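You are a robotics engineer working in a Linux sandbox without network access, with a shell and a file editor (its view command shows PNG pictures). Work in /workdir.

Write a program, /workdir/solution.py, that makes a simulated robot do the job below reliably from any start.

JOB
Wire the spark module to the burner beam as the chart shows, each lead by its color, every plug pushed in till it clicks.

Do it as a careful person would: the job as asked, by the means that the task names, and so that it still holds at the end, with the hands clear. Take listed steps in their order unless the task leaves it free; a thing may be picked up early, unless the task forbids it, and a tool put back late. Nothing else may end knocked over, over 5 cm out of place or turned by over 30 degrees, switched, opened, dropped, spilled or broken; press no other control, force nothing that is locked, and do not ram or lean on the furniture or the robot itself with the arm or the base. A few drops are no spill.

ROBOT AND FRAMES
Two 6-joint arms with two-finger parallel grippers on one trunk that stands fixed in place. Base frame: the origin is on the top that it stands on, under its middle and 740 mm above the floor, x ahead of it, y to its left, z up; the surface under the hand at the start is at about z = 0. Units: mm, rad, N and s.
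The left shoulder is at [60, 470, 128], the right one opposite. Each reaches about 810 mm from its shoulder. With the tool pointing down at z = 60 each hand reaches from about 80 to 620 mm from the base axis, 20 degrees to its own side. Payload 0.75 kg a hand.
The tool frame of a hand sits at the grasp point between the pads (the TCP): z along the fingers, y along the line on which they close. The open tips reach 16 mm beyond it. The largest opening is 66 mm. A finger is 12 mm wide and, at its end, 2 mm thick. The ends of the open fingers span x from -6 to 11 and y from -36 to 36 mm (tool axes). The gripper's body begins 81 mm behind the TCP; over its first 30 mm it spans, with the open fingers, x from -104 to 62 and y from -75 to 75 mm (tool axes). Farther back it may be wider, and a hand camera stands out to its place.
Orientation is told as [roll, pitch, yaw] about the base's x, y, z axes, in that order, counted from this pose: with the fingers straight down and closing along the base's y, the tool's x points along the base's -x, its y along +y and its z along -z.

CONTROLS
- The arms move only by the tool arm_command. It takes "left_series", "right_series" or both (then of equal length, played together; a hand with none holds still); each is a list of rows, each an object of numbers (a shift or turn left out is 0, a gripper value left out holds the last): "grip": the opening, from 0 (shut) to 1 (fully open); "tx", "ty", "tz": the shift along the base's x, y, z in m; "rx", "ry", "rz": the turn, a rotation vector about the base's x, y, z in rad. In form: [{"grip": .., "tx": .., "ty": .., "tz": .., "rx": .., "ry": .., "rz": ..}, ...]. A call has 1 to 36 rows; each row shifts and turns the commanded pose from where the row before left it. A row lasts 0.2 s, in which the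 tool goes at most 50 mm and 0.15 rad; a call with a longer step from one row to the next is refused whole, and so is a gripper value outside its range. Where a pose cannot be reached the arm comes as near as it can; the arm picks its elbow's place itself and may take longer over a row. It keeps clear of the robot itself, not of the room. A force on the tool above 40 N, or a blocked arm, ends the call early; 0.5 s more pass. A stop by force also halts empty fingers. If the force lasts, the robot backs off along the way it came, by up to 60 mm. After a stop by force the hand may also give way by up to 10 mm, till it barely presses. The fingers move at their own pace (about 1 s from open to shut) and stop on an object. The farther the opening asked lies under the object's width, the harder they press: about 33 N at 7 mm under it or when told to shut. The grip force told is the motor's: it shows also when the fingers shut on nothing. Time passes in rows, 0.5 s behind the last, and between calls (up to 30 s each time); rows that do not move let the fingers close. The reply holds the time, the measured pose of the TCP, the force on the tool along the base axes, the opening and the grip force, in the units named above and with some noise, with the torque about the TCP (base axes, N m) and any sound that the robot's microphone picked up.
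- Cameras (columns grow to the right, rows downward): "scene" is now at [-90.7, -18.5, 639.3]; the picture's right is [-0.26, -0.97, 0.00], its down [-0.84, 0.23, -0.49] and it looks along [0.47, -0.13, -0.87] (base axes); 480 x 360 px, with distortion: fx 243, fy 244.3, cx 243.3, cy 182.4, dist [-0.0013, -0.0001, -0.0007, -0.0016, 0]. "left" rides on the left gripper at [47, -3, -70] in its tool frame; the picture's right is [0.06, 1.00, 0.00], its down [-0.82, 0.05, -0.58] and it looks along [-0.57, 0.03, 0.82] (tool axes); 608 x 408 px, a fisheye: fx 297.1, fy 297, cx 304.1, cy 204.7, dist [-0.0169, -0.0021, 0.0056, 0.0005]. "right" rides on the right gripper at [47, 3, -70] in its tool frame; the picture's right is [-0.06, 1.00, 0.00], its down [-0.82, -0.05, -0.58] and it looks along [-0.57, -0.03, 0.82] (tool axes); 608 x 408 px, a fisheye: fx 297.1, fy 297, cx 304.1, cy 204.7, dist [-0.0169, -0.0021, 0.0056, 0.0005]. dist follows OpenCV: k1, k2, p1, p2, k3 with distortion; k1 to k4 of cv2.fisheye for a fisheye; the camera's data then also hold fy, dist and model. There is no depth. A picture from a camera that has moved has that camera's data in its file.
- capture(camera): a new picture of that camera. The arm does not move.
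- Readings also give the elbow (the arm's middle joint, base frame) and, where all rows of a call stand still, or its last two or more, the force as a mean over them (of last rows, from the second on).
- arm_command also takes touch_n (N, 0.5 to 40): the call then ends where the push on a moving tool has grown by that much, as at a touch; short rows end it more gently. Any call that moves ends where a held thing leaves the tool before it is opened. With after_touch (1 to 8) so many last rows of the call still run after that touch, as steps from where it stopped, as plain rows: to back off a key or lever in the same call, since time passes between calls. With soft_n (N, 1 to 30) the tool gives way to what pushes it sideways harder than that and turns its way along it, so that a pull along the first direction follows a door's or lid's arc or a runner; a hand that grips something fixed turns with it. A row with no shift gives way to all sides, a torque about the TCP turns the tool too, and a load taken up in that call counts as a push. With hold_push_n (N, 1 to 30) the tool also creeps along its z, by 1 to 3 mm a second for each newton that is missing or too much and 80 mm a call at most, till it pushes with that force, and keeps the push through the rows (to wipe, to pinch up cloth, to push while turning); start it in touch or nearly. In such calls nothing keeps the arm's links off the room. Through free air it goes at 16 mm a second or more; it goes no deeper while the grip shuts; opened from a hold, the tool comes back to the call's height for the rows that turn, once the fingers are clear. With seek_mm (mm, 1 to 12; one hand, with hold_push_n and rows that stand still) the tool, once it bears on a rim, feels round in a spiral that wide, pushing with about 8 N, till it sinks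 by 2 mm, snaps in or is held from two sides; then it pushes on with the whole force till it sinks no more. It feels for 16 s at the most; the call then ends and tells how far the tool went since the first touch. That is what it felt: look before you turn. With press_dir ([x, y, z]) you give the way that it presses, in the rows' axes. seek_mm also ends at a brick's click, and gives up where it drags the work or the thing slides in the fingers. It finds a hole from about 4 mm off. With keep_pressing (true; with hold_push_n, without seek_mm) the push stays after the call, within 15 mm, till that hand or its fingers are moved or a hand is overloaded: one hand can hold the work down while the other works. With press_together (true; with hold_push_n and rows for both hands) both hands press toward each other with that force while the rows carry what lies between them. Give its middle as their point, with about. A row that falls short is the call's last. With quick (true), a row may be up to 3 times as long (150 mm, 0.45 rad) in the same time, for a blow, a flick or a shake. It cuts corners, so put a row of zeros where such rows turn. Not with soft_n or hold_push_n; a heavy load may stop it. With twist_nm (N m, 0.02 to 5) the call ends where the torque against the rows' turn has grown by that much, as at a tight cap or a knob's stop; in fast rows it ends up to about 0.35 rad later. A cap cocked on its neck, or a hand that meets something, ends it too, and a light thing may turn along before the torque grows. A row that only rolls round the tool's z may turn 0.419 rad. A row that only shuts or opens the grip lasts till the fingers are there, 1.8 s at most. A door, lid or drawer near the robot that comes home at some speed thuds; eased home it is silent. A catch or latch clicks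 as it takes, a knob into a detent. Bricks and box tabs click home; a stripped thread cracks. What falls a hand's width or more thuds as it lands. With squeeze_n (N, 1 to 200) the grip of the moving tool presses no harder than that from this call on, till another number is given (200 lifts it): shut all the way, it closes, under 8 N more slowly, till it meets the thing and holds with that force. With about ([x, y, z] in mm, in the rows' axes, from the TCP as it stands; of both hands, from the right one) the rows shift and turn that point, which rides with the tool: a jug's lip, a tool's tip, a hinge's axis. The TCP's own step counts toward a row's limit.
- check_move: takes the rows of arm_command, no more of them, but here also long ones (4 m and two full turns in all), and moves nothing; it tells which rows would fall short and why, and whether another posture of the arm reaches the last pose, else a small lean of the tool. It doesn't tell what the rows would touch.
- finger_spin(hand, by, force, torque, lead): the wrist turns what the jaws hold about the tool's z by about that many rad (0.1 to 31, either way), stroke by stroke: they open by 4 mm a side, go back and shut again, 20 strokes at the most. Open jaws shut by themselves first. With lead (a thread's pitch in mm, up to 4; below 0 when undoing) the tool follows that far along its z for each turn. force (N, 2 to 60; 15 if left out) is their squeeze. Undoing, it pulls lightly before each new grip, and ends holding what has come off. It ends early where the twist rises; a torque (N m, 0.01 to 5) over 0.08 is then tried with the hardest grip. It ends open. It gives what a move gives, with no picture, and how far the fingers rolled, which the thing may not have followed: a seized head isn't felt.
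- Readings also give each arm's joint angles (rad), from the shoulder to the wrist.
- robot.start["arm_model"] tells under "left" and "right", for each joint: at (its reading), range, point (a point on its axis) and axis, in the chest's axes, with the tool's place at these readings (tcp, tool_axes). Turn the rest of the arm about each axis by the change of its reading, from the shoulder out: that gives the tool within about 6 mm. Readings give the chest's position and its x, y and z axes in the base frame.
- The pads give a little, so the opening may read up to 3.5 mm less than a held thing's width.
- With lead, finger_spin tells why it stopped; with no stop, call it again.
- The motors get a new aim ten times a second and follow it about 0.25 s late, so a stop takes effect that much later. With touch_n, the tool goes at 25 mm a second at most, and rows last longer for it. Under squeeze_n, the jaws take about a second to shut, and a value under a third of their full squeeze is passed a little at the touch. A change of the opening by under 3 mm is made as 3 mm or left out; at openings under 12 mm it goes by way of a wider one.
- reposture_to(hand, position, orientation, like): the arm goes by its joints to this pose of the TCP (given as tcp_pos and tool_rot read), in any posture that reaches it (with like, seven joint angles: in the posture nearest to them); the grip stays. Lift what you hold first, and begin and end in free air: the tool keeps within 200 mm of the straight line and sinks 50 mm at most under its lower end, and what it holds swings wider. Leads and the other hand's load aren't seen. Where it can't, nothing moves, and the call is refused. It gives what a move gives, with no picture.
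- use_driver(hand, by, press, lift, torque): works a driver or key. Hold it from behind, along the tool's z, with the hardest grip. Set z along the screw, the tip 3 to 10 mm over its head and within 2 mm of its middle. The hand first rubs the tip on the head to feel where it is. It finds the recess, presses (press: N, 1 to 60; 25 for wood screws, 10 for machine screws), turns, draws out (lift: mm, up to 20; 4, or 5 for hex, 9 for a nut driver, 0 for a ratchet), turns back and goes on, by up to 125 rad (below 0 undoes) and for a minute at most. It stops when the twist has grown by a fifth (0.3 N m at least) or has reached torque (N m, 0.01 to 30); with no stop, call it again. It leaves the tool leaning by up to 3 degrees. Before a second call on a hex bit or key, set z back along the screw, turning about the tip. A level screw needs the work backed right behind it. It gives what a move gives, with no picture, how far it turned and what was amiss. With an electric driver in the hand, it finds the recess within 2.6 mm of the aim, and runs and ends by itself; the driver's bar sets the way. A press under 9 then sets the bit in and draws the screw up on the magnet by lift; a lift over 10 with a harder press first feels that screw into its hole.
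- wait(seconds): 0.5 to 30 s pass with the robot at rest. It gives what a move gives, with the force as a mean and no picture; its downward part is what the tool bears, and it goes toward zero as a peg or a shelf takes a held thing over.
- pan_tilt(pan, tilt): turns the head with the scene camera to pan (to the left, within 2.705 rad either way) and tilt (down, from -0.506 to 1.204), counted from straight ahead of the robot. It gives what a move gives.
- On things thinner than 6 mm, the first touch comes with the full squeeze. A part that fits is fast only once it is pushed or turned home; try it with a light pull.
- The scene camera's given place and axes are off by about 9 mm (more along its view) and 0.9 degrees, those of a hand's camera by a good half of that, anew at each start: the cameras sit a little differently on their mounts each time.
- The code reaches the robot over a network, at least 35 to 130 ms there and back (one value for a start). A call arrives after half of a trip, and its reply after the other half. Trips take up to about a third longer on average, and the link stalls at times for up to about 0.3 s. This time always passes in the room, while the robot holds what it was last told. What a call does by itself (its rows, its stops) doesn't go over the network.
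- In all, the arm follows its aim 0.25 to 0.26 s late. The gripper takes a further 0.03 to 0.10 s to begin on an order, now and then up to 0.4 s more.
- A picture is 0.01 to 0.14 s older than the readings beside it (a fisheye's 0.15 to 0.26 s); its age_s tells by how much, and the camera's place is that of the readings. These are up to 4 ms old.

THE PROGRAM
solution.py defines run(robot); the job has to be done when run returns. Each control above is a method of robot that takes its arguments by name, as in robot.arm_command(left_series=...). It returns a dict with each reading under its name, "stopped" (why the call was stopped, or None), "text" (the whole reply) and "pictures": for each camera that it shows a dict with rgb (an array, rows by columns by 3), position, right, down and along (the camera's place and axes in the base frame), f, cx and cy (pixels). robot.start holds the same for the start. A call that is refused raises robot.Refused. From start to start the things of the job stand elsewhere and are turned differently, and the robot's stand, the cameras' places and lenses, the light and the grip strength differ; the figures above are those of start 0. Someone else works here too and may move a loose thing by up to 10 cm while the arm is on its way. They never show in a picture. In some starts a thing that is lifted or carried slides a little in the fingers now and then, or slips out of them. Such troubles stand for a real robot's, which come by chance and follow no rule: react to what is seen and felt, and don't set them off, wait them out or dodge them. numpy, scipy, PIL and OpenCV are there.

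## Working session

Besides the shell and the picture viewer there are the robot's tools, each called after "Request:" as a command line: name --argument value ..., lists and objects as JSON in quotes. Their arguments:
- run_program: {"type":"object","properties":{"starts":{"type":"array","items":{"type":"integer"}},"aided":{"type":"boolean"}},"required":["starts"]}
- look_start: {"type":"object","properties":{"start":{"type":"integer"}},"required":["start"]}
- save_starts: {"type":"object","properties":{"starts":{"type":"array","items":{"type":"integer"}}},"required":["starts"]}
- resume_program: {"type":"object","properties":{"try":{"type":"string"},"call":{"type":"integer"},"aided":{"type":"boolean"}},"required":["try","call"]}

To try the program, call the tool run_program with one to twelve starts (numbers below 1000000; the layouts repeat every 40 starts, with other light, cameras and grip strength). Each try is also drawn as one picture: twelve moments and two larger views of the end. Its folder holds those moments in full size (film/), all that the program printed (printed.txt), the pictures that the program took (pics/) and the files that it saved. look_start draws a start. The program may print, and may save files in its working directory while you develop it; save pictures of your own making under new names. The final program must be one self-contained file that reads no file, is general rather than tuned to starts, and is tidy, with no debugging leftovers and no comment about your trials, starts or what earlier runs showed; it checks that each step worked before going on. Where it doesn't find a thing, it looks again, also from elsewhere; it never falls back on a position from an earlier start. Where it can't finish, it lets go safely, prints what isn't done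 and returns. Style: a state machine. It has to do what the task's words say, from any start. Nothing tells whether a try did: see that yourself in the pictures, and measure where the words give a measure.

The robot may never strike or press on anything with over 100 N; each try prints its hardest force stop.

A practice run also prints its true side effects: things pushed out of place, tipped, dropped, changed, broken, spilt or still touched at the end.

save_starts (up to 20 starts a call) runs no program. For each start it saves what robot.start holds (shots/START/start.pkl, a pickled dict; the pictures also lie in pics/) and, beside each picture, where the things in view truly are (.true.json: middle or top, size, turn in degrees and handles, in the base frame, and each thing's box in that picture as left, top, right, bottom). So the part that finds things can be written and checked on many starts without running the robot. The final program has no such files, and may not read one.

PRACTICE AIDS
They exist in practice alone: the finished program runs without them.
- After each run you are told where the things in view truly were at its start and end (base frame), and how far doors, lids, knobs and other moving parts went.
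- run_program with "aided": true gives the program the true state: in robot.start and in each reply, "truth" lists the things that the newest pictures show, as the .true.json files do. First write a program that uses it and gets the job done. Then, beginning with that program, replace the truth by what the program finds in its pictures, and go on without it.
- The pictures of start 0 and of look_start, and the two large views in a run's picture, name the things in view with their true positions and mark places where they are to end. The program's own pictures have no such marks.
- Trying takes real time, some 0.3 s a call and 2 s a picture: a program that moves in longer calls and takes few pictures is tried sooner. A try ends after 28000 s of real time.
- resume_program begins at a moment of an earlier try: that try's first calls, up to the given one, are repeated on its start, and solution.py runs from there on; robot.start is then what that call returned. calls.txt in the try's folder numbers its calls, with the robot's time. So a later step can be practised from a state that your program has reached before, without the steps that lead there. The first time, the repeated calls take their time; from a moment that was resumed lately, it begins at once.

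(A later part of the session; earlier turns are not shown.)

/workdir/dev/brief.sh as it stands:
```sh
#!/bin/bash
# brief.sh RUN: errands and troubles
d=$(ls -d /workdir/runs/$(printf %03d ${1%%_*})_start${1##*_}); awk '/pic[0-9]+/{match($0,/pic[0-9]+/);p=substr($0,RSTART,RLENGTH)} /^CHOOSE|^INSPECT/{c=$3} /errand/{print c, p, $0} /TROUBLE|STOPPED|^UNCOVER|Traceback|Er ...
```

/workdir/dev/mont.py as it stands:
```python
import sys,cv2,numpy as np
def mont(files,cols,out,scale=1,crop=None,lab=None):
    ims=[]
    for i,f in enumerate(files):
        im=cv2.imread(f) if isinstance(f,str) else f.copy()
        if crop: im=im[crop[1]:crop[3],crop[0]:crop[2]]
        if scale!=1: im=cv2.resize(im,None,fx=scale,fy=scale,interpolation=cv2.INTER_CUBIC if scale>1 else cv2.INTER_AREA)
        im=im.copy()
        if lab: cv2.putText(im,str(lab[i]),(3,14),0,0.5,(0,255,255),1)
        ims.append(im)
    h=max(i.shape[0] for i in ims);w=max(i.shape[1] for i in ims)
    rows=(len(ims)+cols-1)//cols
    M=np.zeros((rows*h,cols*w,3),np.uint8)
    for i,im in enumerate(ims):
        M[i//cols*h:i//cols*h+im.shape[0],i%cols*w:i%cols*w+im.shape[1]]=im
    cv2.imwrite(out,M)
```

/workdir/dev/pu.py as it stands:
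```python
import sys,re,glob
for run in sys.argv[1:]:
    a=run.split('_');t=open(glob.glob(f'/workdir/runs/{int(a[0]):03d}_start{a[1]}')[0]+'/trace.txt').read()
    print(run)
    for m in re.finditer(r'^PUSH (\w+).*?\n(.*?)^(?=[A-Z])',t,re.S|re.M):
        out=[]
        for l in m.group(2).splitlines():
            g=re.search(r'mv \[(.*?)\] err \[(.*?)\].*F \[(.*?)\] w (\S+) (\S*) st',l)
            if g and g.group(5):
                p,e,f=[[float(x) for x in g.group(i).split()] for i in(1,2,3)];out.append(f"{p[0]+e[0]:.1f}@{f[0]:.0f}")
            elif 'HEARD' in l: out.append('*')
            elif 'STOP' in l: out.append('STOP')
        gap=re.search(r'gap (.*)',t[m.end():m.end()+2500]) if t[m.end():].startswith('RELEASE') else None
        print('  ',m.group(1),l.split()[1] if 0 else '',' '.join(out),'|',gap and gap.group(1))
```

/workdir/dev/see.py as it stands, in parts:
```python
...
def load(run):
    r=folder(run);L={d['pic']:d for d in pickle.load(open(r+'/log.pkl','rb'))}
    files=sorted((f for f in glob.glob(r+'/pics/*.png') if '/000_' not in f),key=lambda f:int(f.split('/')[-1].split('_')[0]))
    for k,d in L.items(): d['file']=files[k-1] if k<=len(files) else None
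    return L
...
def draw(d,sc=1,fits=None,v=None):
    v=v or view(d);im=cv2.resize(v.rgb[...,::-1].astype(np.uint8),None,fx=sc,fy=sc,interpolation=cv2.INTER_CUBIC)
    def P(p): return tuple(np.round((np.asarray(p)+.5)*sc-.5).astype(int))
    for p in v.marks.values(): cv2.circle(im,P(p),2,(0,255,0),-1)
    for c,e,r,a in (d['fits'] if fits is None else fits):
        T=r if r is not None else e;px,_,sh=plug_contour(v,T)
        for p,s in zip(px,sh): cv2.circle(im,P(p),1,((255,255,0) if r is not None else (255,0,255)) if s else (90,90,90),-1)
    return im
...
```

Request:
run_program --starts '[5,7,8,9,10,13,17,20,21,23,24,27]' --aided true

```text
start 5: the program ran to its end; ended at 689 s after 397 calls; force stops 1, the hardest at 40 N; side effects: none; picture: runs/016_start5/film.png
truly, at the start (base frame, mm): red lead middle [261.0, 4.0, 3.0]; red plug middle [370.0, 61.0, 7.0], turned -81.0 degrees; red plug middle [383.0, -18.0, 7.0], turned -81.0 degrees; yellow lead middle [223.0, -244.0, 3.0]; yellow plug middle [345.0, -227.0, 7.0], turned -101.0 degrees; yellow plug middle [330.0, -306.0, 7.0], turned -101.0 degrees; blue lead middle [205.0, 54.0, 4.0]; blue plug middle [322.0, 95.0, 7.0], turned -92.0 degrees; blue plug middle [322.0, 13.0, 6.0], turned -88.0 degrees; white lead middle [297.0, -136.0, 3.0]; white plug middle [418.0, -110.0, 7.0], turned -97.0 degrees; white plug middle [408.0, -190.0, 7.0], turned -97.0 degrees; green lead middle [244.0, 319.0, 3.0]; green plug middle [366.0, 335.0, 7.0], turned -101.0 degrees; green plug middle [350.0, 256.0, 7.0], turned -101.0 degrees
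truly, at the end (base frame, mm): red lead middle [451.0, 82.0, 33.0]; red plug middle [509.0, 244.0, 32.0], turned -88.0 degrees; red plug middle [477.0, 34.0, 32.0], turned -89.0 degrees; yellow lead middle [379.0, 129.0, 17.0]; yellow plug middle [509.0, 165.0, 32.0], turned -90.0 degrees; yellow plug middle [477.0, 68.0, 32.0], turned -90.0 degrees; blue lead middle [382.0, -118.0, 15.0]; blue plug middle [477.0, -33.0, 32.0], turned -92.0 degrees; white lead middle [397.0, -133.0, 14.0]; white plug middle [477.0, 0.0, 32.0], turned -90.0 degrees; green lead middle [380.0, -112.0, 17.0]; green plug middle [477.0, -68.0, 32.0], turned -90.0 degrees
All leads are plugged in as the chart shows.
calls 397 pics 130 sim 689.0 real 1514 red:2 PUSH:10 white:2 blue:3 UNCOVER:1 yellow:3 LAY_DOWN:2 green:3

start 7: the program ran to its end; ended at 682 s after 371 calls; force stops 0; side effects: none; picture: runs/016_start7/film.png
truly, at the start (base frame, mm): red lead middle [274.0, -87.0, 3.0]; red plug middle [385.0, -33.0, 7.0], turned -83.0 degrees; red plug middle [395.0, -113.0, 7.0], turned -83.0 degrees; yellow lead middle [272.0, -361.0, 3.0]; yellow plug middle [388.0, -320.0, 7.0], turned -89.0 degrees; yellow plug middle [389.0, -400.0, 7.0], turned -89.0 degrees; blue lead middle [174.0, -39.0, 4.0]; blue plug middle [260.0, 48.0, 7.0], turned -62.0 degrees; blue plug middle [297.0, -21.0, 7.0], turned -66.0 degrees; white lead middle [184.0, -103.0, 6.0]; white plug middle [309.0, -111.0, 7.0], turned -110.0 degrees; white plug middle [275.0, -186.0, 6.0], turned -116.0 degrees; green lead middle [206.0, 119.0, 3.0]; green plug middle [297.0, 203.0, 7.0], turned -66.0 degrees; green plug middle [329.0, 129.0, 7.0], turned -66.0 degrees
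truly, at the end (base frame, mm): red lead middle [338.0, 36.0, 15.0]; red plug middle [459.0, 145.0, 32.0], turned -90.0 degrees; red plug middle [427.0, -66.0, 32.0], turned -90.0 degrees; yellow lead middle [329.0, 23.0, 16.0]; yellow plug middle [459.0, 65.0, 32.0], turned -90.0 degrees; yellow plug middle [427.0, -32.0, 32.0], turned -90.0 degrees; blue lead middle [332.0, -217.0, 15.0]; blue plug middle [427.0, -134.0, 32.0], turned -90.0 degrees; blue plug middle [459.0, -285.0, 32.0], turned -90.0 degrees; white lead middle [346.0, -233.0, 15.0]; white plug middle [426.0, -100.0, 32.0], turned -90.0 degrees; white plug middle [459.0, -355.0, 32.0], turned -90.0 degrees; green lead middle [330.0, -212.0, 17.0]; green plug middle [427.0, -168.0, 32.0], turned -90.0 degrees; green plug middle [459.0, -220.0, 32.0], turned -90.0 degrees
ALIGN: the blue plug has shifted too far in the fingers
All leads are plugged in as the chart shows.
calls 371 pics 118 sim 681.8 real 1410 white:2 PUSH:10 red:3 UNCOVER:2 blue:3 RECOVER:1 yellow:3 green:2

start 8: the program ran to its end; ended at 833 s after 472 calls; force stops 1, the hardest at 40 N; side effects: none; picture: runs/016_start8/film.png
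truly, at the start (base frame, mm): red lead middle [264.0, 58.0, 4.0]; red plug middle [380.0, 101.0, 6.0], turned -85.0 degrees; red plug middle [382.0, 21.0, 6.0], turned -90.0 degrees; yellow lead middle [220.0, -210.0, 3.0]; yellow plug middle [339.0, -176.0, 7.0], turned -93.0 degrees; yellow plug middle [335.0, -256.0, 7.0], turned -93.0 degrees; blue lead middle [294.0, 102.0, 4.0]; blue plug middle [410.0, 143.0, 7.0], turned -90.0 degrees; blue plug middle [411.0, 62.0, 7.0], turned -88.0 degrees; white lead middle [311.0, -81.0, 3.0]; white plug middle [428.0, -43.0, 7.0], turned -91.0 degrees; white plug middle [427.0, -123.0, 7.0], turned -91.0 degrees; green lead middle [360.0, 183.0, 3.0]; green plug middle [441.0, 280.0, 7.0], turned -59.0 degrees; green plug middle [479.0, 208.0, 7.0], turned -58.0 degrees
truly, at the end (base frame, mm): red lead middle [465.0, 130.0, 31.0]; red plug middle [509.0, 294.0, 32.0], turned -86.0 degrees; red plug middle [477.0, 84.0, 32.0], turned -90.0 degrees; yellow lead middle [378.0, 181.0, 16.0]; yellow plug middle [509.0, 215.0, 32.0], turned -90.0 degrees; yellow plug middle [474.0, 118.0, 32.0], turned -90.0 degrees; blue lead middle [382.0, -64.0, 15.0]; blue plug middle [477.0, 17.0, 32.0], turned -93.0 degrees; blue plug middle [509.0, -135.0, 32.0], turned -90.0 degrees; white lead middle [396.0, -81.0, 15.0]; white plug middle [477.0, 50.0, 32.0], turned -90.0 degrees; white plug middle [509.0, -205.0, 32.0], turned -90.0 degrees; green lead middle [379.0, -54.0, 17.0]; green plug middle [477.0, -18.0, 32.0], turned -90.0 degrees; green plug middle [509.0, -70.0, 32.0], turned -90.0 degrees
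All leads are plugged in as the chart shows.
calls 472 pics 154 sim 832.9 real 1737 red:2 PUSH:12 white:2 blue:3 LAY_DOWN:5 green:6 UNCOVER:1 yellow:3 A:2 RESEAT:2

start 9: the program ran to its end; ended at 1298 s after 793 calls; force stops 6, the hardest at 40 N; side effects: none; picture: runs/016_start9/film.png
truly, at the start (base frame, mm): red lead middle [308.0, -49.0, 3.0]; red plug middle [419.0, 6.0, 7.0], turned -83.0 degrees; red plug middle [429.0, -74.0, 7.0], turned -83.0 degrees; yellow lead middle [349.0, -372.0, 3.0]; yellow plug middle [427.0, -276.0, 7.0], turned -58.0 degrees; yellow plug middle [469.0, -344.0, 7.0], turned -58.0 degrees; blue lead middle [229.0, 107.0, 3.0]; blue plug middle [352.0, 107.0, 7.0], turned -109.0 degrees; blue plug middle [326.0, 31.0, 7.0], turned -109.0 degrees; white lead middle [260.0, -137.0, 3.0]; white plug middle [382.0, -118.0, 7.0], turned -100.0 degrees; white plug middle [368.0, -197.0, 7.0], turned -100.0 degrees; green lead middle [315.0, 341.0, 3.0]; green plug middle [435.0, 310.0, 7.0], turned -123.0 degrees; green plug middle [391.0, 243.0, 7.0], turned -123.0 degrees
truly, at the end (base frame, mm): red lead middle [464.0, 28.0, 30.0]; red plug middle [508.0, 192.0, 32.0], turned -82.0 degrees; red plug middle [477.0, -16.0, 32.0], turned -90.0 degrees; yellow lead middle [378.0, 75.0, 15.0]; yellow plug middle [509.0, 115.0, 32.0], turned -90.0 degrees; yellow plug middle [474.0, 18.0, 33.0], turned -91.0 degrees; blue lead middle [382.0, -165.0, 15.0]; blue plug middle [476.0, -83.0, 32.0], turned -94.0 degrees; blue plug middle [509.0, -235.0, 32.0], turned -90.0 degrees; white lead middle [396.0, -183.0, 14.0]; white plug middle [476.0, -50.0, 32.0], turned -90.0 degrees; white plug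 middle [509.0, -305.0, 32.0], turned -90.0 degrees; green lead middle [379.0, -159.0, 17.0]; green plug middle [477.0, -118.0, 32.0], turned -90.0 degrees; green plug middle [509.0, -170.0, 32.0], turned -90.0 degrees
e right arm cannot reach there
ALIGN: the right arm cannot reach there
ALIGN: the right arm cannot reach there
ALIGN: the right arm cannot reach there
RECOVER: the right arm cannot reach there
RECOVER: the right arm cannot reach there
RECOVER: the right arm cannot reach there
RECOVER: the right arm cannot reach there
RECOVER: the right arm cannot reach there
RECOVER: the right arm cannot reach there
RECOVER: the right arm cannot reach there
RECOVER: the right arm cannot reach there
RECOVER: the right arm cannot reach there
RECOVER: the right arm cannot reach there
RECOVER: the right arm cannot reach there
RECOVER: the right arm cannot reach there
RECOVER: the right arm cannot reach there
RECOVER: the right arm cannot reach there
RECOVER: the right arm cannot reach there
RECOVER: the right arm cannot reach there
RECOVER: the right arm cannot reach there
RECOVER: the right arm cannot reach there
RECOVER: the right arm cannot reach there
RECOVER: the right arm cannot reach there
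RECOVER: the right arm cannot reach there
RECOVER: the right arm cannot reach there
RECOVER: the right arm cannot reach there
RECOVER: the right arm cannot reach there
RECOVER: the right arm cannot reach there
RECOVER: the right arm cannot reach there
RECOVER: the right arm cannot reach there
RECOVER: the right arm cannot reach there
RECOVER: the right arm cannot reach there
RECOVER: the right arm cannot reach there
RECOVER: the right arm cannot reach there
RECOVER: the right arm cannot reach there
RECOVER: the right arm cannot reach there
RECOVER: the right arm cannot reach there
RECOVER: the right arm cannot reach there
RECOVER: the right arm cannot reach there
RECOVER: the right arm cannot reach there
RECOVER: the right arm cannot reach there
PUSH: the left arm was stopped: stopped in row 4 (left hand): the force on the tool passed its limit at 40 N (the readings are from after the stop); the commanded pose is now the measured one
PUSH: the left arm was stopped: stopped in row 4 (left hand): the force on the tool passed its limit at 40 N (the readings are from after the stop); the commanded pose is now the measured one
PUSH: the left arm was stopped: stopped in row 4 (left hand): the force on the tool passed its limit at 40 N (the readings are from after the stop); the commanded pose is now the measured one
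All leads are plugged in as the chart shows.
calls 793 pics 236 sim 1298.4 real 2373 red:2 PUSH:18 white:2 blue:3 UNCOVER:4 yellow:12 LAY_DOWN:3 A:2 RESEAT:2 RECOVER:48 green:8

start 10: the program ran to its end; ended at 918 s after 491 calls; force stops 0; side effects: none; picture: runs/016_start10/film.png
truly, at the start (base frame, mm): red lead middle [272.0, -98.0, 3.0]; red plug middle [363.0, -14.0, 7.0], turned -66.0 degrees; red plug middle [395.0, -87.0, 7.0], turned -66.0 degrees; yellow lead middle [204.0, -272.0, 3.0]; yellow plug middle [298.0, -193.0, 7.0], turned -69.0 degrees; yellow plug middle [327.0, -267.0, 7.0], turned -69.0 degrees; blue lead middle [255.0, 115.0, 3.0]; blue plug middle [378.0, 126.0, 7.0], turned -104.0 degrees; blue plug middle [358.0, 48.0, 7.0], turned -104.0 degrees; white lead middle [322.0, -226.0, 6.0]; white plug middle [411.0, -141.0, 7.0], turned -67.0 degrees; white plug middle [443.0, -215.0, 7.0], turned -67.0 degrees; green lead middle [332.0, 185.0, 3.0]; green plug middle [422.0, 247.0, 7.0], turned -60.0 degrees; green plug middle [462.0, 178.0, 7.0], turned -60.0 degrees
truly, at the end (base frame, mm): red lead middle [417.0, 48.0, 21.0]; red plug middle [509.0, 195.0, 32.0], turned -89.0 degrees; red plug middle [477.0, -16.0, 32.0], turned -90.0 degrees; yellow lead middle [379.0, 69.0, 17.0]; yellow plug middle [509.0, 115.0, 32.0], turned -89.0 degrees; yellow plug middle [477.0, 18.0, 32.0], turned -90.0 degrees; blue lead middle [387.0, -145.0, 14.0]; blue plug middle [477.0, -84.0, 32.0], turned -90.0 degrees; blue plug middle [509.0, -235.0, 32.0], turned -90.0 degrees; white lead middle [397.0, -184.0, 13.0]; white plug middle [477.0, -50.0, 32.0], turned -90.0 degrees; white plug middle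 [509.0, -305.0, 32.0], turned -90.0 degrees; green lead middle [380.0, -133.0, 15.0]; green plug middle [477.0, -118.0, 32.0], turned -90.0 degrees; green plug middle [509.0, -170.0, 32.0], turned -90.0 degrees
CHECK: the yellow plug is not home in module socket A
All leads are plugged in as the chart shows.
calls 491 pics 155 sim 918.3 real 1744 red:2 PUSH:11 white:2 blue:3 UNCOVER:4 yellow:4 LAY_DOWN:3 green:7 A:1 RECOVER:1

start 13: the program ran to its end; ended at 855 s after 469 calls; force stops 2, the hardest at 40 N; side effects: none; picture: runs/016_start13/film.png
truly, at the start (base frame, mm): red lead middle [311.0, 64.0, 3.0]; red plug middle [439.0, 90.0, 7.0], turned -112.0 degrees; red plug middle [408.0, 16.0, 7.0], turned -112.0 degrees; yellow lead middle [185.0, -192.0, 3.0]; yellow plug middle [304.0, -161.0, 7.0], turned -94.0 degrees; yellow plug middle [298.0, -241.0, 7.0], turned -95.0 degrees; blue lead middle [212.0, 141.0, 4.0]; blue plug middle [318.0, 204.0, 7.0], turned -79.0 degrees; blue plug middle [335.0, 124.0, 7.0], turned -79.0 degrees; white lead middle [315.0, -131.0, 3.0]; white plug middle [432.0, -91.0, 7.0], turned -90.0 degrees; white plug middle [432.0, -171.0, 7.0], turned -90.0 degrees; green lead middle [295.0, 161.0, 3.0]; green plug middle [365.0, 262.0, 7.0], turned -52.0 degrees; green plug middle [413.0, 198.0, 7.0], turned -52.0 degrees
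truly, at the end (base frame, mm): red lead middle [400.0, 165.0, 19.0]; red plug middle [509.0, 295.0, 32.0], turned -89.0 degrees; red plug middle [477.0, 84.0, 32.0], turned -90.0 degrees; yellow lead middle [380.0, 180.0, 16.0]; yellow plug middle [509.0, 215.0, 32.0], turned -90.0 degrees; yellow plug middle [477.0, 118.0, 32.0], turned -90.0 degrees; blue lead middle [381.0, -66.0, 16.0]; blue plug middle [477.0, 16.0, 32.0], turned -90.0 degrees; blue plug middle [509.0, -135.0, 32.0], turned -90.0 degrees; white lead middle [396.0, -84.0, 15.0]; white plug middle [477.0, 50.0, 32.0], turned -90.0 degrees; white plug middle [509.0, -205.0, 32.0], turned -90.0 degrees; green lead middle [430.0, 13.0, 33.0]; green plug middle [477.0, -18.0, 32.0], turned -90.0 degrees; green plug middle [509.0, -70.0, 32.0], turned -91.0 degrees
PUSH: the left arm was stopped: stopped in row 4 (left hand): the force on the tool passed its limit at 40 N (the readings are from after the stop); the commanded pose is now the measured one
All leads are plugged in as the chart shows.
calls 469 pics 143 sim 854.5 real 1735 red:2 PUSH:11 white:2 blue:4 UNCOVER:5 green:5 LAY_DOWN:2 RECOVER:1 yellow:5

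start 17: the program ran to its end; ended at 703 s after 399 calls; force stops 0; side effects: none; picture: runs/016_start17/film.png
truly, at the start (base frame, mm): red lead middle [255.0, -87.0, 4.0]; red plug middle [377.0, -82.0, 6.0], turned -106.0 degrees; red plug middle [355.0, -159.0, 7.0], turned -106.0 degrees; yellow lead middle [167.0, -291.0, 4.0]; yellow plug middle [286.0, -317.0, 7.0], turned -123.0 degrees; yellow plug middle [246.0, -387.0, 7.0], turned -122.0 degrees; blue lead middle [169.0, -29.0, 3.0]; blue plug middle [292.0, -15.0, 7.0], turned -102.0 degrees; blue plug middle [275.0, -93.0, 7.0], turned -102.0 degrees; white lead middle [254.0, -252.0, 3.0]; white plug middle [365.0, -198.0, 7.0], turned -83.0 degrees; white plug middle [375.0, -278.0, 7.0], turned -83.0 degrees; green lead middle [260.0, 237.0, 3.0]; green plug middle [382.0, 260.0, 7.0], turned -98.0 degrees; green plug middle [370.0, 181.0, 7.0], turned -98.0 degrees
truly, at the end (base frame, mm): red lead middle [339.0, 46.0, 14.0]; red plug middle [459.0, 145.0, 32.0], turned -90.0 degrees; red plug middle [427.0, -66.0, 32.0], turned -90.0 degrees; yellow lead middle [329.0, 27.0, 16.0]; yellow plug middle [459.0, 65.0, 32.0], turned -90.0 degrees; yellow plug middle [427.0, -32.0, 32.0], turned -90.0 degrees; blue lead middle [332.0, -217.0, 15.0]; blue plug middle [427.0, -134.0, 32.0], turned -90.0 degrees; blue plug middle [459.0, -285.0, 32.0], turned -90.0 degrees; white lead middle [348.0, -236.0, 14.0]; white plug middle [427.0, -100.0, 32.0], turned -90.0 degrees; white plug middle [459.0, -355.0, 32.0], turned -90.0 degrees; green lead middle [330.0, -212.0, 17.0]; green plug middle [427.0, -168.0, 32.0], turned -90.0 degrees; green plug middle [459.0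, -220.0, 32.0], turned -90.0 degrees
REACH: the right arm cannot reach there
REACH: the right arm cannot reach there
REACH: the right arm cannot reach there
REACH: the right arm cannot reach there
All leads are plugged in as the chart shows.
calls 399 pics 129 sim 702.9 real 1438 red:2 PUSH:10 white:2 blue:2 yellow:3 UNCOVER:1 green:7 LAY_DOWN:1 RECOVER:4

start 20: the program ran to its end; ended at 1109 s after 606 calls; force stops 0; side effects: none; picture: runs/016_start20/film.png
truly, at the start (base frame, mm): red lead middle [316.0, -66.0, 3.0]; red plug middle [434.0, -29.0, 7.0], turned -91.0 degrees; red plug middle [432.0, -109.0, 7.0], turned -92.0 degrees; yellow lead middle [284.0, -254.0, 3.0]; yellow plug middle [406.0, -268.0, 7.0], turned -115.0 degrees; yellow plug middle [372.0, -340.0, 7.0], turned -115.0 degrees; blue lead middle [192.0, -57.0, 4.0]; blue plug middle [288.0, 28.0, 7.0], turned -64.0 degrees; blue plug middle [309.0, -49.0, 7.0], turned -66.0 degrees; white lead middle [211.0, -137.0, 4.0]; white plug middle [331.0, -126.0, 6.0], turned -102.0 degrees; white plug middle [319.0, -202.0, 7.0], turned -103.0 degrees; green lead middle [333.0, 272.0, 3.0]; green plug middle [456.0, 281.0, 7.0], turned -105.0 degrees; green plug middle [436.0, 203.0, 7.0], turned -105.0 degrees
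truly, at the end (base frame, mm): red lead middle [388.0, 95.0, 14.0]; red plug middle [509.0, 195.0, 32.0], turned -90.0 degrees; red plug middle [477.0, -16.0, 32.0], turned -90.0 degrees; yellow lead middle [379.0, 73.0, 15.0]; yellow plug middle [509.0, 115.0, 32.0], turned -90.0 degrees; yellow plug middle [477.0, 18.0, 32.0], turned -90.0 degrees; blue lead middle [397.0, -164.0, 20.0]; blue plug middle [509.0, -235.0, 32.0], turned -90.0 degrees; white lead middle [415.0, -197.0, 15.0]; white plug middle [477.0, -50.0, 32.0], turned -89.0 degrees; white plug middle [509.0, -305.0, 32.0], turned -90.0 degrees; green lead middle [380.0, -31.0, 19.0]; green plug middle [355.0, 172.0, 8.0], turned 0.0 degrees; green plug middle [508.0, -170.0, 32.0], turned -90.0 degrees
REACH: the right arm cannot reach there
REACH: the right arm cannot reach there
REACH: the right arm cannot reach there
REACH: the right arm cannot reach there
REACH: the right arm cannot reach there
REACH: the right arm cannot reach there
REACH: the right arm cannot reach there
REACH: the right arm cannot reach there
ALIGN: the right arm cannot reach there
RECOVER: the right arm cannot reach there
RECOVER: the right arm cannot reach there
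RECOVER: the right arm cannot reach there
REACH: the right arm cannot reach there
REACH: the right arm cannot reach there
REACH: the right arm cannot reach there
REACH: the right arm cannot reach there
REACH: the right arm cannot reach there
REACH: the right arm cannot reach there
REACH: the right arm cannot reach there
ALIGN: the right arm cannot reach there
RECOVER: the right arm cannot reach there
RECOVER: the right arm cannot reach there
RECOVER: the right arm cannot reach there
RECOVER: the right arm cannot reach there
RECOVER: the right arm cannot reach there
RECOVER: the right arm cannot reach there
RECOVER: the right arm cannot reach there
RECOVER: the right arm cannot reach there
RECOVER: the right arm cannot reach there
RECOVER: the right arm cannot reach there
RECOVER: the right arm cannot reach there
RECOVER: the right arm cannot reach there
RECOVER: the right arm cannot reach there
RECOVER: the right arm cannot reach there
RECOVER: the right arm cannot reach there
RECOVER: the right arm cannot reach there
RECOVER: the right arm cannot reach there
RECOVER: the right arm cannot reach there
RECOVER: the right arm cannot reach there
RECOVER: the right arm cannot reach there
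RECOVER: the right arm cannot reach there
RECOVER: the right arm cannot reach there
RECOVER: the right arm cannot reach there
RECOVER: the right arm cannot reach there
RECOVER: the right arm cannot reach there
RECOVER: the right arm cannot reach there
RECOVER: the right arm cannot reach there
RECOVER: the right arm cannot reach there
RECOVER: the right arm cannot reach there
RECOVER: the right arm cannot reach there
RECOVER: the right arm cannot reach there
REACH: the right arm cannot reach there
REACH: the right arm cannot reach there
REACH: the right arm cannot reach there
REACH: the right arm cannot reach there
REACH: the right arm cannot reach there
Not done: green to module socket GND.
calls 606 pics 169 sim 1109.4 real 1890 red:2 PUSH:9 white:2 blue:3 UNCOVER:3 yellow:5 LAY_DOWN:2 green:24 RECOVER:56

start 21: the program ran to its end; ended at 780 s after 423 calls; force stops 0; side effects: none; picture: runs/016_start21/film.png
truly, at the start (base frame, mm): red lead middle [311.0, -163.0, 3.0]; red plug middle [420.0, -112.0, 7.0], turned -86.0 degrees; red plug middle [435.0, -191.0, 7.0], turned -86.0 degrees; yellow lead middle [279.0, -273.0, 4.0]; yellow plug middle [402.0, -281.0, 7.0], turned -110.0 degrees; yellow plug middle [371.0, -353.0, 7.0], turned -115.0 degrees; blue lead middle [220.0, 97.0, 3.0]; blue plug middle [344.0, 101.0, 7.0], turned -107.0 degrees; blue plug middle [320.0, 24.0, 7.0], turned -107.0 degrees; white lead middle [258.0, -199.0, 5.0]; white plug middle [379.0, -156.0, 6.0], turned -83.0 degrees; white plug middle [370.0, -225.0, 7.0], turned -81.0 degrees; green lead middle [367.0, 293.0, 3.0]; green plug middle [488.0, 316.0, 7.0], turned -98.0 degrees; green plug middle [477.0, 236.0, 7.0], turned -98.0 degrees
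truly, at the end (base frame, mm): red lead middle [389.0, 85.0, 13.0]; red plug middle [509.0, 195.0, 32.0], turned -90.0 degrees; red plug middle [477.0, -16.0, 32.0], turned -90.0 degrees; yellow lead middle [379.0, 76.0, 16.0]; yellow plug middle [509.0, 115.0, 32.0], turned -89.0 degrees; yellow plug middle [477.0, 18.0, 32.0], turned -90.0 degrees; blue lead middle [381.0, -168.0, 15.0]; blue plug middle [509.0, -235.0, 32.0], turned -90.0 degrees; white lead middle [397.0, -177.0, 16.0]; white plug middle [477.0, -50.0, 32.0], turned -90.0 degrees; white plug middle [509.0, -305.0, 32.0], turned -90.0 degrees; green lead middle [378.0, -158.0, 17.0]
All leads are plugged in as the chart shows.
calls 423 pics 136 sim 780.0 real 1613 white:2 PUSH:10 red:2 blue:2 yellow:3 LAY_DOWN:3 green:6 UNCOVER:2

start 23: the program ran to its end; ended at 907 s after 488 calls; force stops 0; side effects: none; picture: runs/016_start23/film.png
truly, at the start (base frame, mm): red lead middle [317.0, -33.0, 3.0]; red plug middle [435.0, 2.0, 7.0], turned -92.0 degrees; red plug middle [432.0, -78.0, 7.0], turned -92.0 degrees; yellow lead middle [325.0, -235.0, 3.0]; yellow plug middle [441.0, -192.0, 7.0], turned -89.0 degrees; yellow plug middle [442.0, -272.0, 7.0], turned -89.0 degrees; blue lead middle [313.0, 89.0, 4.0]; blue plug middle [431.0, 126.0, 7.0], turned -90.0 degrees; blue plug middle [429.0, 46.0, 6.0], turned -92.0 degrees; white lead middle [261.0, -183.0, 4.0]; white plug middle [382.0, -158.0, 7.0], turned -98.0 degrees; white plug middle [373.0, -238.0, 6.0], turned -97.0 degrees; green lead middle [316.0, 177.0, 4.0]; green plug middle [410.0, 261.0, 7.0], turned -63.0 degrees; green plug middle [437.0, 185.0, 6.0], turned -68.0 degrees
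truly, at the end (base frame, mm): red lead middle [388.0, 94.0, 14.0]; red plug middle [509.0, 195.0, 32.0], turned -90.0 degrees; red plug middle [477.0, -16.0, 32.0], turned -90.0 degrees; yellow lead middle [390.0, 40.0, 24.0]; yellow plug middle [509.0, 115.0, 32.0], turned -90.0 degrees; yellow plug middle [477.0, 18.0, 32.0], turned -90.0 degrees; blue lead middle [381.0, -160.0, 15.0]; blue plug middle [477.0, -84.0, 32.0], turned -90.0 degrees; blue plug middle [509.0, -235.0, 32.0], turned -90.0 degrees; white lead middle [395.0, -181.0, 15.0]; white plug middle [477.0, -50.0, 32.0], turned -89.0 degrees; white plug middle [507.0, -305.0, 32.0], turned -91.0 degrees; green lead middle [380.0, -153.0, 14.0]; green plug middle [477.0, -118.0, 32.0], turned -90.0 degrees; green plug middle [509.0, -170.0, 32.0], turned -90.0 degrees
ALIGN: the right arm cannot reach there
RECOVER: the right arm cannot reach there
RECOVER: the right arm cannot reach there
RECOVER: the right arm cannot reach there
RECOVER: the right arm cannot reach there
REACH: the right arm cannot reach there
ALIGN: the right arm cannot reach there
RECOVER: the right arm cannot reach there
RECOVER: the right arm cannot reach there
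RECOVER: the right arm cannot reach there
RECOVER: the right arm cannot reach there
RECOVER: the right arm cannot reach there
RECOVER: the right arm cannot reach there
RECOVER: the right arm cannot reach there
RECOVER: the right arm cannot reach there
All leads are plugged in as the chart shows.
calls 488 pics 144 sim 907.0 real 1776 red:2 PUSH:10 white:2 blue:5 UNCOVER:5 RECOVER:15 yellow:4 LAY_DOWN:1 green:6

start 24: the program ran to its end; ended at 742 s after 411 calls; force stops 0; side effects: none; picture: runs/016_start24/film.png
truly, at the start (base frame, mm): red lead middle [266.0, -28.0, 3.0]; red plug middle [385.0, 3.0, 7.0], turned -95.0 degrees; red plug middle [379.0, -77.0, 7.0], turned -95.0 degrees; yellow lead middle [216.0, -200.0, 4.0]; yellow plug middle [336.0, -209.0, 7.0], turned -113.0 degrees; yellow plug middle [310.0, -285.0, 7.0], turned -113.0 degrees; blue lead middle [306.0, 116.0, 3.0]; blue plug middle [428.0, 136.0, 7.0], turned -99.0 degrees; blue plug middle [414.0, 57.0, 7.0], turned -100.0 degrees; white lead middle [288.0, -202.0, 3.0]; white plug middle [399.0, -156.0, 7.0], turned -93.0 degrees; white plug middle [409.0, -236.0, 7.0], turned -85.0 degrees; green lead middle [278.0, 241.0, 3.0]; green plug middle [390.0, 294.0, 7.0], turned -84.0 degrees; green plug middle [399.0, 214.0, 7.0], turned -84.0 degrees
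truly, at the end (base frame, mm): red lead middle [388.0, 92.0, 15.0]; red plug middle [509.0, 195.0, 32.0], turned -90.0 degrees; red plug middle [477.0, -16.0, 32.0], turned -90.0 degrees; yellow lead middle [379.0, 79.0, 16.0]; yellow plug middle [509.0, 115.0, 32.0], turned -90.0 degrees; yellow plug middle [477.0, 18.0, 32.0], turned -90.0 degrees; blue lead middle [395.0, -153.0, 14.0]; blue plug middle [477.0, -84.0, 32.0], turned -90.0 degrees; blue plug middle [509.0, -235.0, 32.0], turned -90.0 degrees; white lead middle [396.0, -183.0, 15.0]; white plug middle [477.0, -50.0, 32.0], turned -90.0 degrees; white plug middle [509.0, -305.0, 32.0], turned -90.0 degrees; green lead middle [380.0, -159.0, 17.0]; green plug middle [477.0, -118.0, 32.0], turned -90.0 degrees
All leads are plugged in as the chart shows.
calls 411 pics 132 sim 742.0 real 1533 red:2 PUSH:10 white:2 blue:4 LAY_DOWN:4 yellow:4 UNCOVER:1 green:3

start 27: the program ran to its end; ended at 873 s after 473 calls; force stops 0; side effects: none; picture: runs/016_start27/film.png
truly, at the start (base frame, mm): red lead middle [312.0, -6.0, 4.0]; red plug middle [433.0, -32.0, 6.0], turned -121.0 degrees; red plug middle [391.0, -100.0, 6.0], turned -121.0 degrees; yellow lead middle [346.0, -323.0, 3.0]; yellow plug middle [470.0, -329.0, 7.0], turned -112.0 degrees; yellow plug middle [440.0, -403.0, 7.0], turned -112.0 degrees; blue lead middle [277.0, 53.0, 3.0]; blue plug middle [391.0, 103.0, 7.0], turned -86.0 degrees; blue plug middle [396.0, 24.0, 7.0], turned -88.0 degrees; white lead middle [353.0, -138.0, 3.0]; white plug middle [473.0, -167.0, 7.0], turned -122.0 degrees; white plug middle [431.0, -234.0, 7.0], turned -122.0 degrees; green lead middle [323.0, 247.0,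 3.0]; green plug middle [444.0, 273.0, 7.0], turned -97.0 degrees; green plug middle [434.0, 193.0, 7.0], turned -97.0 degrees
truly, at the end (base frame, mm): red lead middle [407.0, 56.0, 15.0]; red plug middle [509.0, 195.0, 32.0], turned -89.0 degrees; red plug middle [477.0, -16.0, 32.0], turned -90.0 degrees; yellow lead middle [449.0, -17.0, 35.0]; yellow plug middle [509.0, 114.0, 32.0], turned -87.0 degrees; yellow plug middle [477.0, 16.0, 32.0], turned -85.0 degrees; blue lead middle [444.0, -109.0, 26.0]; blue plug middle [477.0, -84.0, 32.0], turned -89.0 degrees; blue plug middle [509.0, -235.0, 32.0], turned -91.0 degrees; white lead middle [397.0, -184.0, 14.0]; white plug middle [477.0, -50.0, 32.0], turned -90.0 degrees; white plug middle [509.0, -305.0, 32.0], turned -90.0 degrees; green lead middle [378.0, -151.0, 18.0]; green plug middle [476.0, -117.0, 32.0], turned -93.0 degrees; green plug middle [509.0, -170.0, 32.0], turned -90.0 degrees
REACH: the right arm cannot reach there
REACH: the right arm cannot reach there
All leads are plugged in as the chart shows.
calls 473 pics 151 sim 873.0 real 1751 red:2 PUSH:10 white:2 blue:4 LAY_DOWN:5 yellow:5 UNCOVER:2 green:6 RECOVER:2
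```

```bash
cd /workdir/dev; ls ../runs/016_start8/film | tail -5; cat > ends.py <<'E'
"""ends.py RUN: the scene camera's last film picture of each start"""
from see import *
fs=sorted(glob.glob(f'/workdir/runs/{int(sys.argv[1]):03d}_start*'),key=lambda f:int(f.split('start')[-1]))
if len(sys.argv)>2: fs=[f for f in fs if f.split('start')[-1] in sys.argv[2].split(',')]
im=cv2.imread(fs[0]+'/film.png');print(im.shape)
E
python ends.py 16
```

```text
07_334s.png
08_467s.png
09_578s.png
10_751s.png
11_833s.png
(1000, 1280, 3)
```

View /workdir/runs/016_start8/film.png

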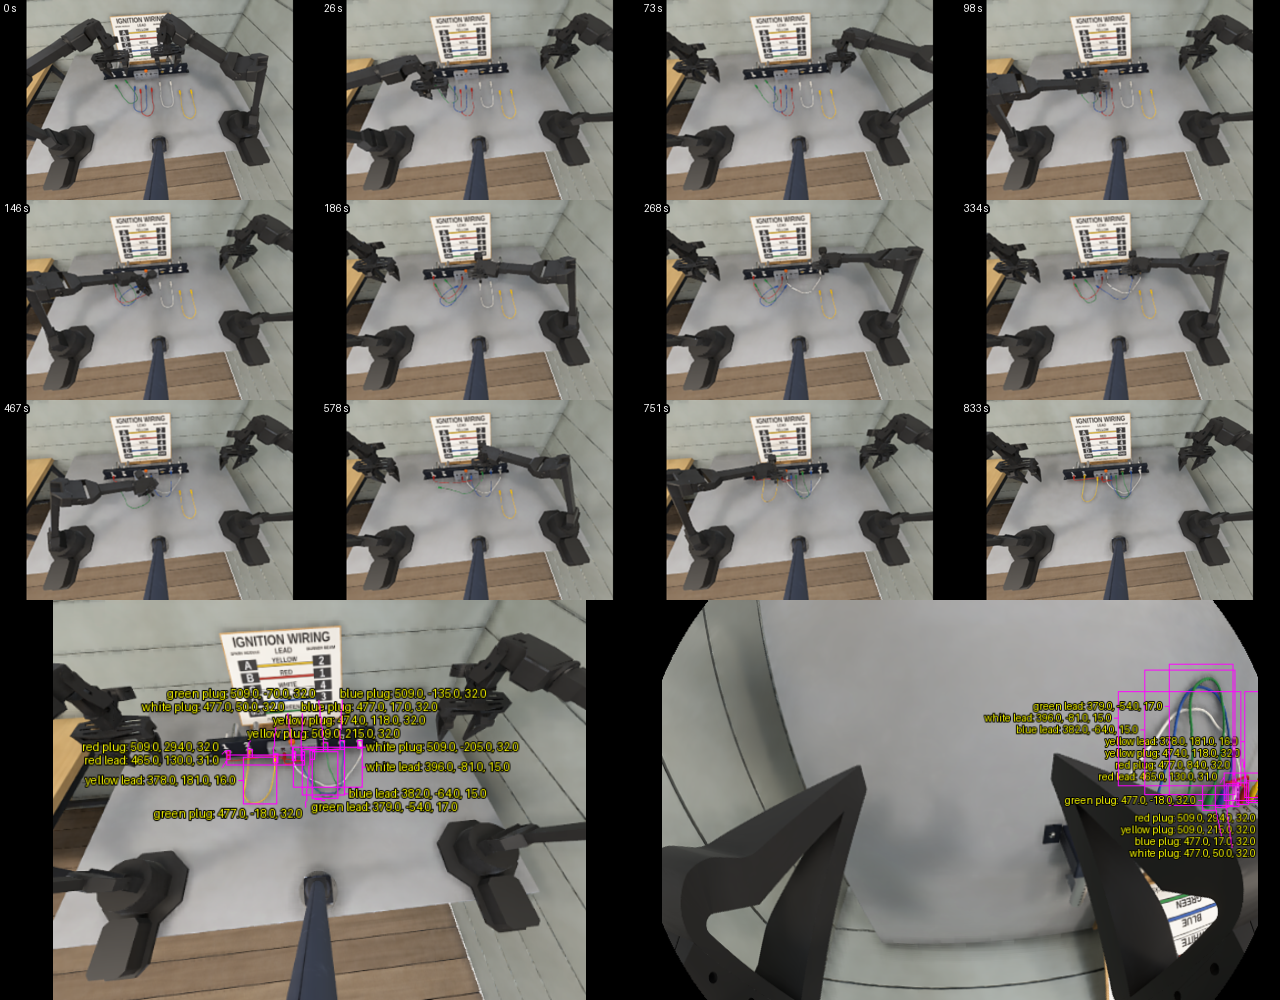

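```bash
cd /workdir/dev; cat > fin.py <<'E'
"""fin.py RUN starts: pictures of the last inspection"""
from see import *
a=[]
for s in sys.argv[2].split(','):
    L=load(f'{sys.argv[1]}_{s}');ks=[k for k,d in L.items() if d['state']=='check' and d['fits']]
    for y in (68,-34,-185):
        k=[k for k in ks if abs(L[k]['fits'][0][1][1,3]-y)<1]
        if k: a.append((f'{s}:{k[-1]}',draw(L[k[-1]],1)[:250]))
mont([i for k,i in a],3,'../v/a.png',lab=[k for k,i in a])
E
python fin.py 16 8,9,5,27,23,13; ./brief.sh 16_8 | uniq; python pu.py 16_8 16_23| cut -c1-150
```

```text
#39 pic18 errand left 0.5 False [-108.9 51.1 5.4] y3.6 -> ('beam', '1') [ 19.2 245. 32. ] y0.0 roll 0.00
 pic24 HEARD snap
#67 pic26 errand left 0.4 False [-130.2 -11.4 5.5] y-58.5 r-0.0 -> ('module', 'B') [-12.8 34. 32. ] y0.0 roll 0.00
 pic33 HEARD snap
#95 pic35 errand right 0.5 False [-61. -92.9 6.8] y1.5 r-0.0 -> ('module', 'C') [-12.8 0. 32. ] y0.0 roll 0.25
 pic41 HEARD snap
#122 pic43 errand right 0.5 False [ -61.9 -172.5 8. ] y-20.6 -> ('beam', '4') [ 19.2 -255. 32. ] y0.0 roll 0.00
 pic49 HEARD snap
#148 pic52 errand left 0.5 False [-74. 13.6 5.7] y-30.0 r-0.0 -> None [-150. -27.8 6.5] y0.0 roll 0.00
#164 pic56 errand right 0.5 False [-149.5 -25.7 4.7] y-12.4 r-0.0 -> ('beam', '3') [ 19.2 -185. 32. ] y0.0 roll 0.00
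 pic63 HEARD snap
#193 pic65 errand left 0.5 False [-70.3 68.5 3. ] y51.5 r-0.0 -> ('module', 'D') [-12.8 -34. 32. ] y0.0 roll 0.00
 pic71 HEARD snap
 pic71 STOPPED stopped in row 4 (left hand): the force on the tool passed its limit at 40 N (the readings are fr
#220 pic74 errand left 0.6 False [ -0.9 161.6 5. ] y33.2 -> None [-110. 12.4 6.5] y34.4 roll 0.00
 pic75 UNCOVER green #226 sim 420 real 1005
#236 pic78 errand left 0.5 False [-56.5 188.1 3.6] y33.0 r-0.0 -> None [-130. 12.3 6.5] y34.4 roll 0.00
#251 pic84 errand left 0.5 False [-128. 16.1 4.8] y-22.4 r-0.0 -> None [-170. -7.7 6.5] y0.0 roll 0.00
#268 pic90 errand left 0.4 False [-168.3 -5. 5.2] y-39.3 -> None [-210. -27.8 6.5] y0.0 roll 0.00
#285 pic95 errand right 0.4 False [-203.8 -28.1 5.5] y-55.6 r-0.0 -> ('beam', 'GND') [ 19.2 -120. 32. ] y0.0 roll 0.00
 pic101 HEARD snap
#313 pic103 errand left 0.5 False [-61.2 202.4 4. ] y70.3 r-0.0 -> ('module', 'GND') [-12.8 -68. 32. ] y0.0 roll -0.25
 pic109 HEARD snap
#340 pic112 errand right 0.5 False [-150.4 -225.9 6.5] y-1.0 -> None [-230. -69. 6.5] y0.0 roll 0.00
#355 pic117 errand left 0.5 False [-229.7 -70.7 6.3] y42.8 r-0.0 -> ('beam', '2') [ 19.2 165. 32. ] y0.0 roll 0.00
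 pic123 HEARD snap
#383 pic125 errand left 0.5 False [-181.8 -148.6 4.6] y-93.0 -> ('module', 'A') [-12.8 68. 32. ] y0.0 roll 0.00
16_8
   red  5.8@-9 8.6@-18 11.7@-18 12.6@-18 15.7@-18 * 17.7@-22 17.9@-19 | red ('beam', '1') -0.3
   red  -24.3@-14 -20.7@-13 -18.6@-19 -17.7@-22 -16.5@-22 * -13.0@-32 -12.9@-18 | red ('module', 'B') -0.6
   white  -23.7@-18 -20.9@-12 -18.6@-8 * -14.9@-18 -14.2@-17 | white ('module', 'C') -0.5
   white  9.8@-15 13.4@-13 14.8@-23 * 19.1@-25 19.2@-21 | white ('beam', '4') -0.7
   blue  7.2@-16 9.7@-16 12.8@-11 14.3@-15 14.7@-25 * 19.1@-28 19.2@-24 | blue ('beam', '3') -0.7
   blue  -25.9@-13 -20.3@-21 -19.1@-20 -16.6@-19 * STOP -14.6@2 | blue ('module', 'D') -0.8
   green  9.4@-10 13.3@-19 14.7@-22 * 19.8@-18 19.8@-28 | green ('beam', 'GND') -0.3
   green  -21.4@-13 -18.5@-13 -15.4@-19 * -13.2@-25 -13.1@-21 | green ('module', 'GND') -0.3
   yellow  8.1@-16 11.3@-13 13.0@-23 * 17.0@-17 17.8@-24 | yellow ('beam', '2') -0.5
   yellow  -25.9@-17 -23.6@-15 -19.7@-12 -18.8@-21 -17.9@-20 -16.5@-25 | yellow ('module', 'A') 2.6
   yellow  -18.9@-2 -18.9@-16 -18.4@-28 -17.9@-35 | yellow ('module', 'A') 2.2
   yellow  -15.9@-2 -16.1@-7 -16.0@-20 -15.4@-33 | yellow ('module', 'A') 2.1
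16_23
   red  9.3@-15 13.0@-12 14.6@-23 16.8@-6 * 18.8@-21 18.8@-29 | red ('beam', '1') 0.0
   red  -26.7@-15 -22.8@-14 -20.6@-17 -19.8@-16 * -15.0@-19 -14.5@-25 | red ('module', 'B') -0.6
   white  -24.6@-16 -20.8@-14 -19.3@-22 -18.8@-5 -18.0@-8 * -13.9@-31 -14.0@-24 | white ('module', 'C') -0.5
   white  5.2@-7 8.0@-13 11.3@-20 12.4@-21 12.8@-17 13.5@-18 | white ('beam', '4') 0.9
   blue  5.3@-14 10.0@-13 11.4@-18 15.1@-18 * 16.8@-27 16.9@-22 | blue ('beam', '3') -0.6
   blue  -22.4@-12 -18.6@-17 -17.2@-16 -15.7@-21 * -12.1@-18 -11.7@-24 | blue ('module', 'D') -0.5
   yellow  7.8@-17 11.9@-13 13.4@-20 * 18.5@-20 18.7@-25 | yellow ('beam', '2') -0.4
   yellow  -22.2@-15 -19.3@-19 * -15.5@-19 -13.9@-16 -13.8@-4 | yellow ('module', 'A') -0.4
   green  8.1@-12 11.6@-14 13.3@-22 14.3@-24 * 18.4@-24 18.6@-25 | green ('beam', 'GND') -0.1
   green  -23.0@-14 -19.2@-13 -18.0@-17 -17.6@-10 * -12.9@-31 -12.9@-19 | green ('module', 'GND') -0.4
```

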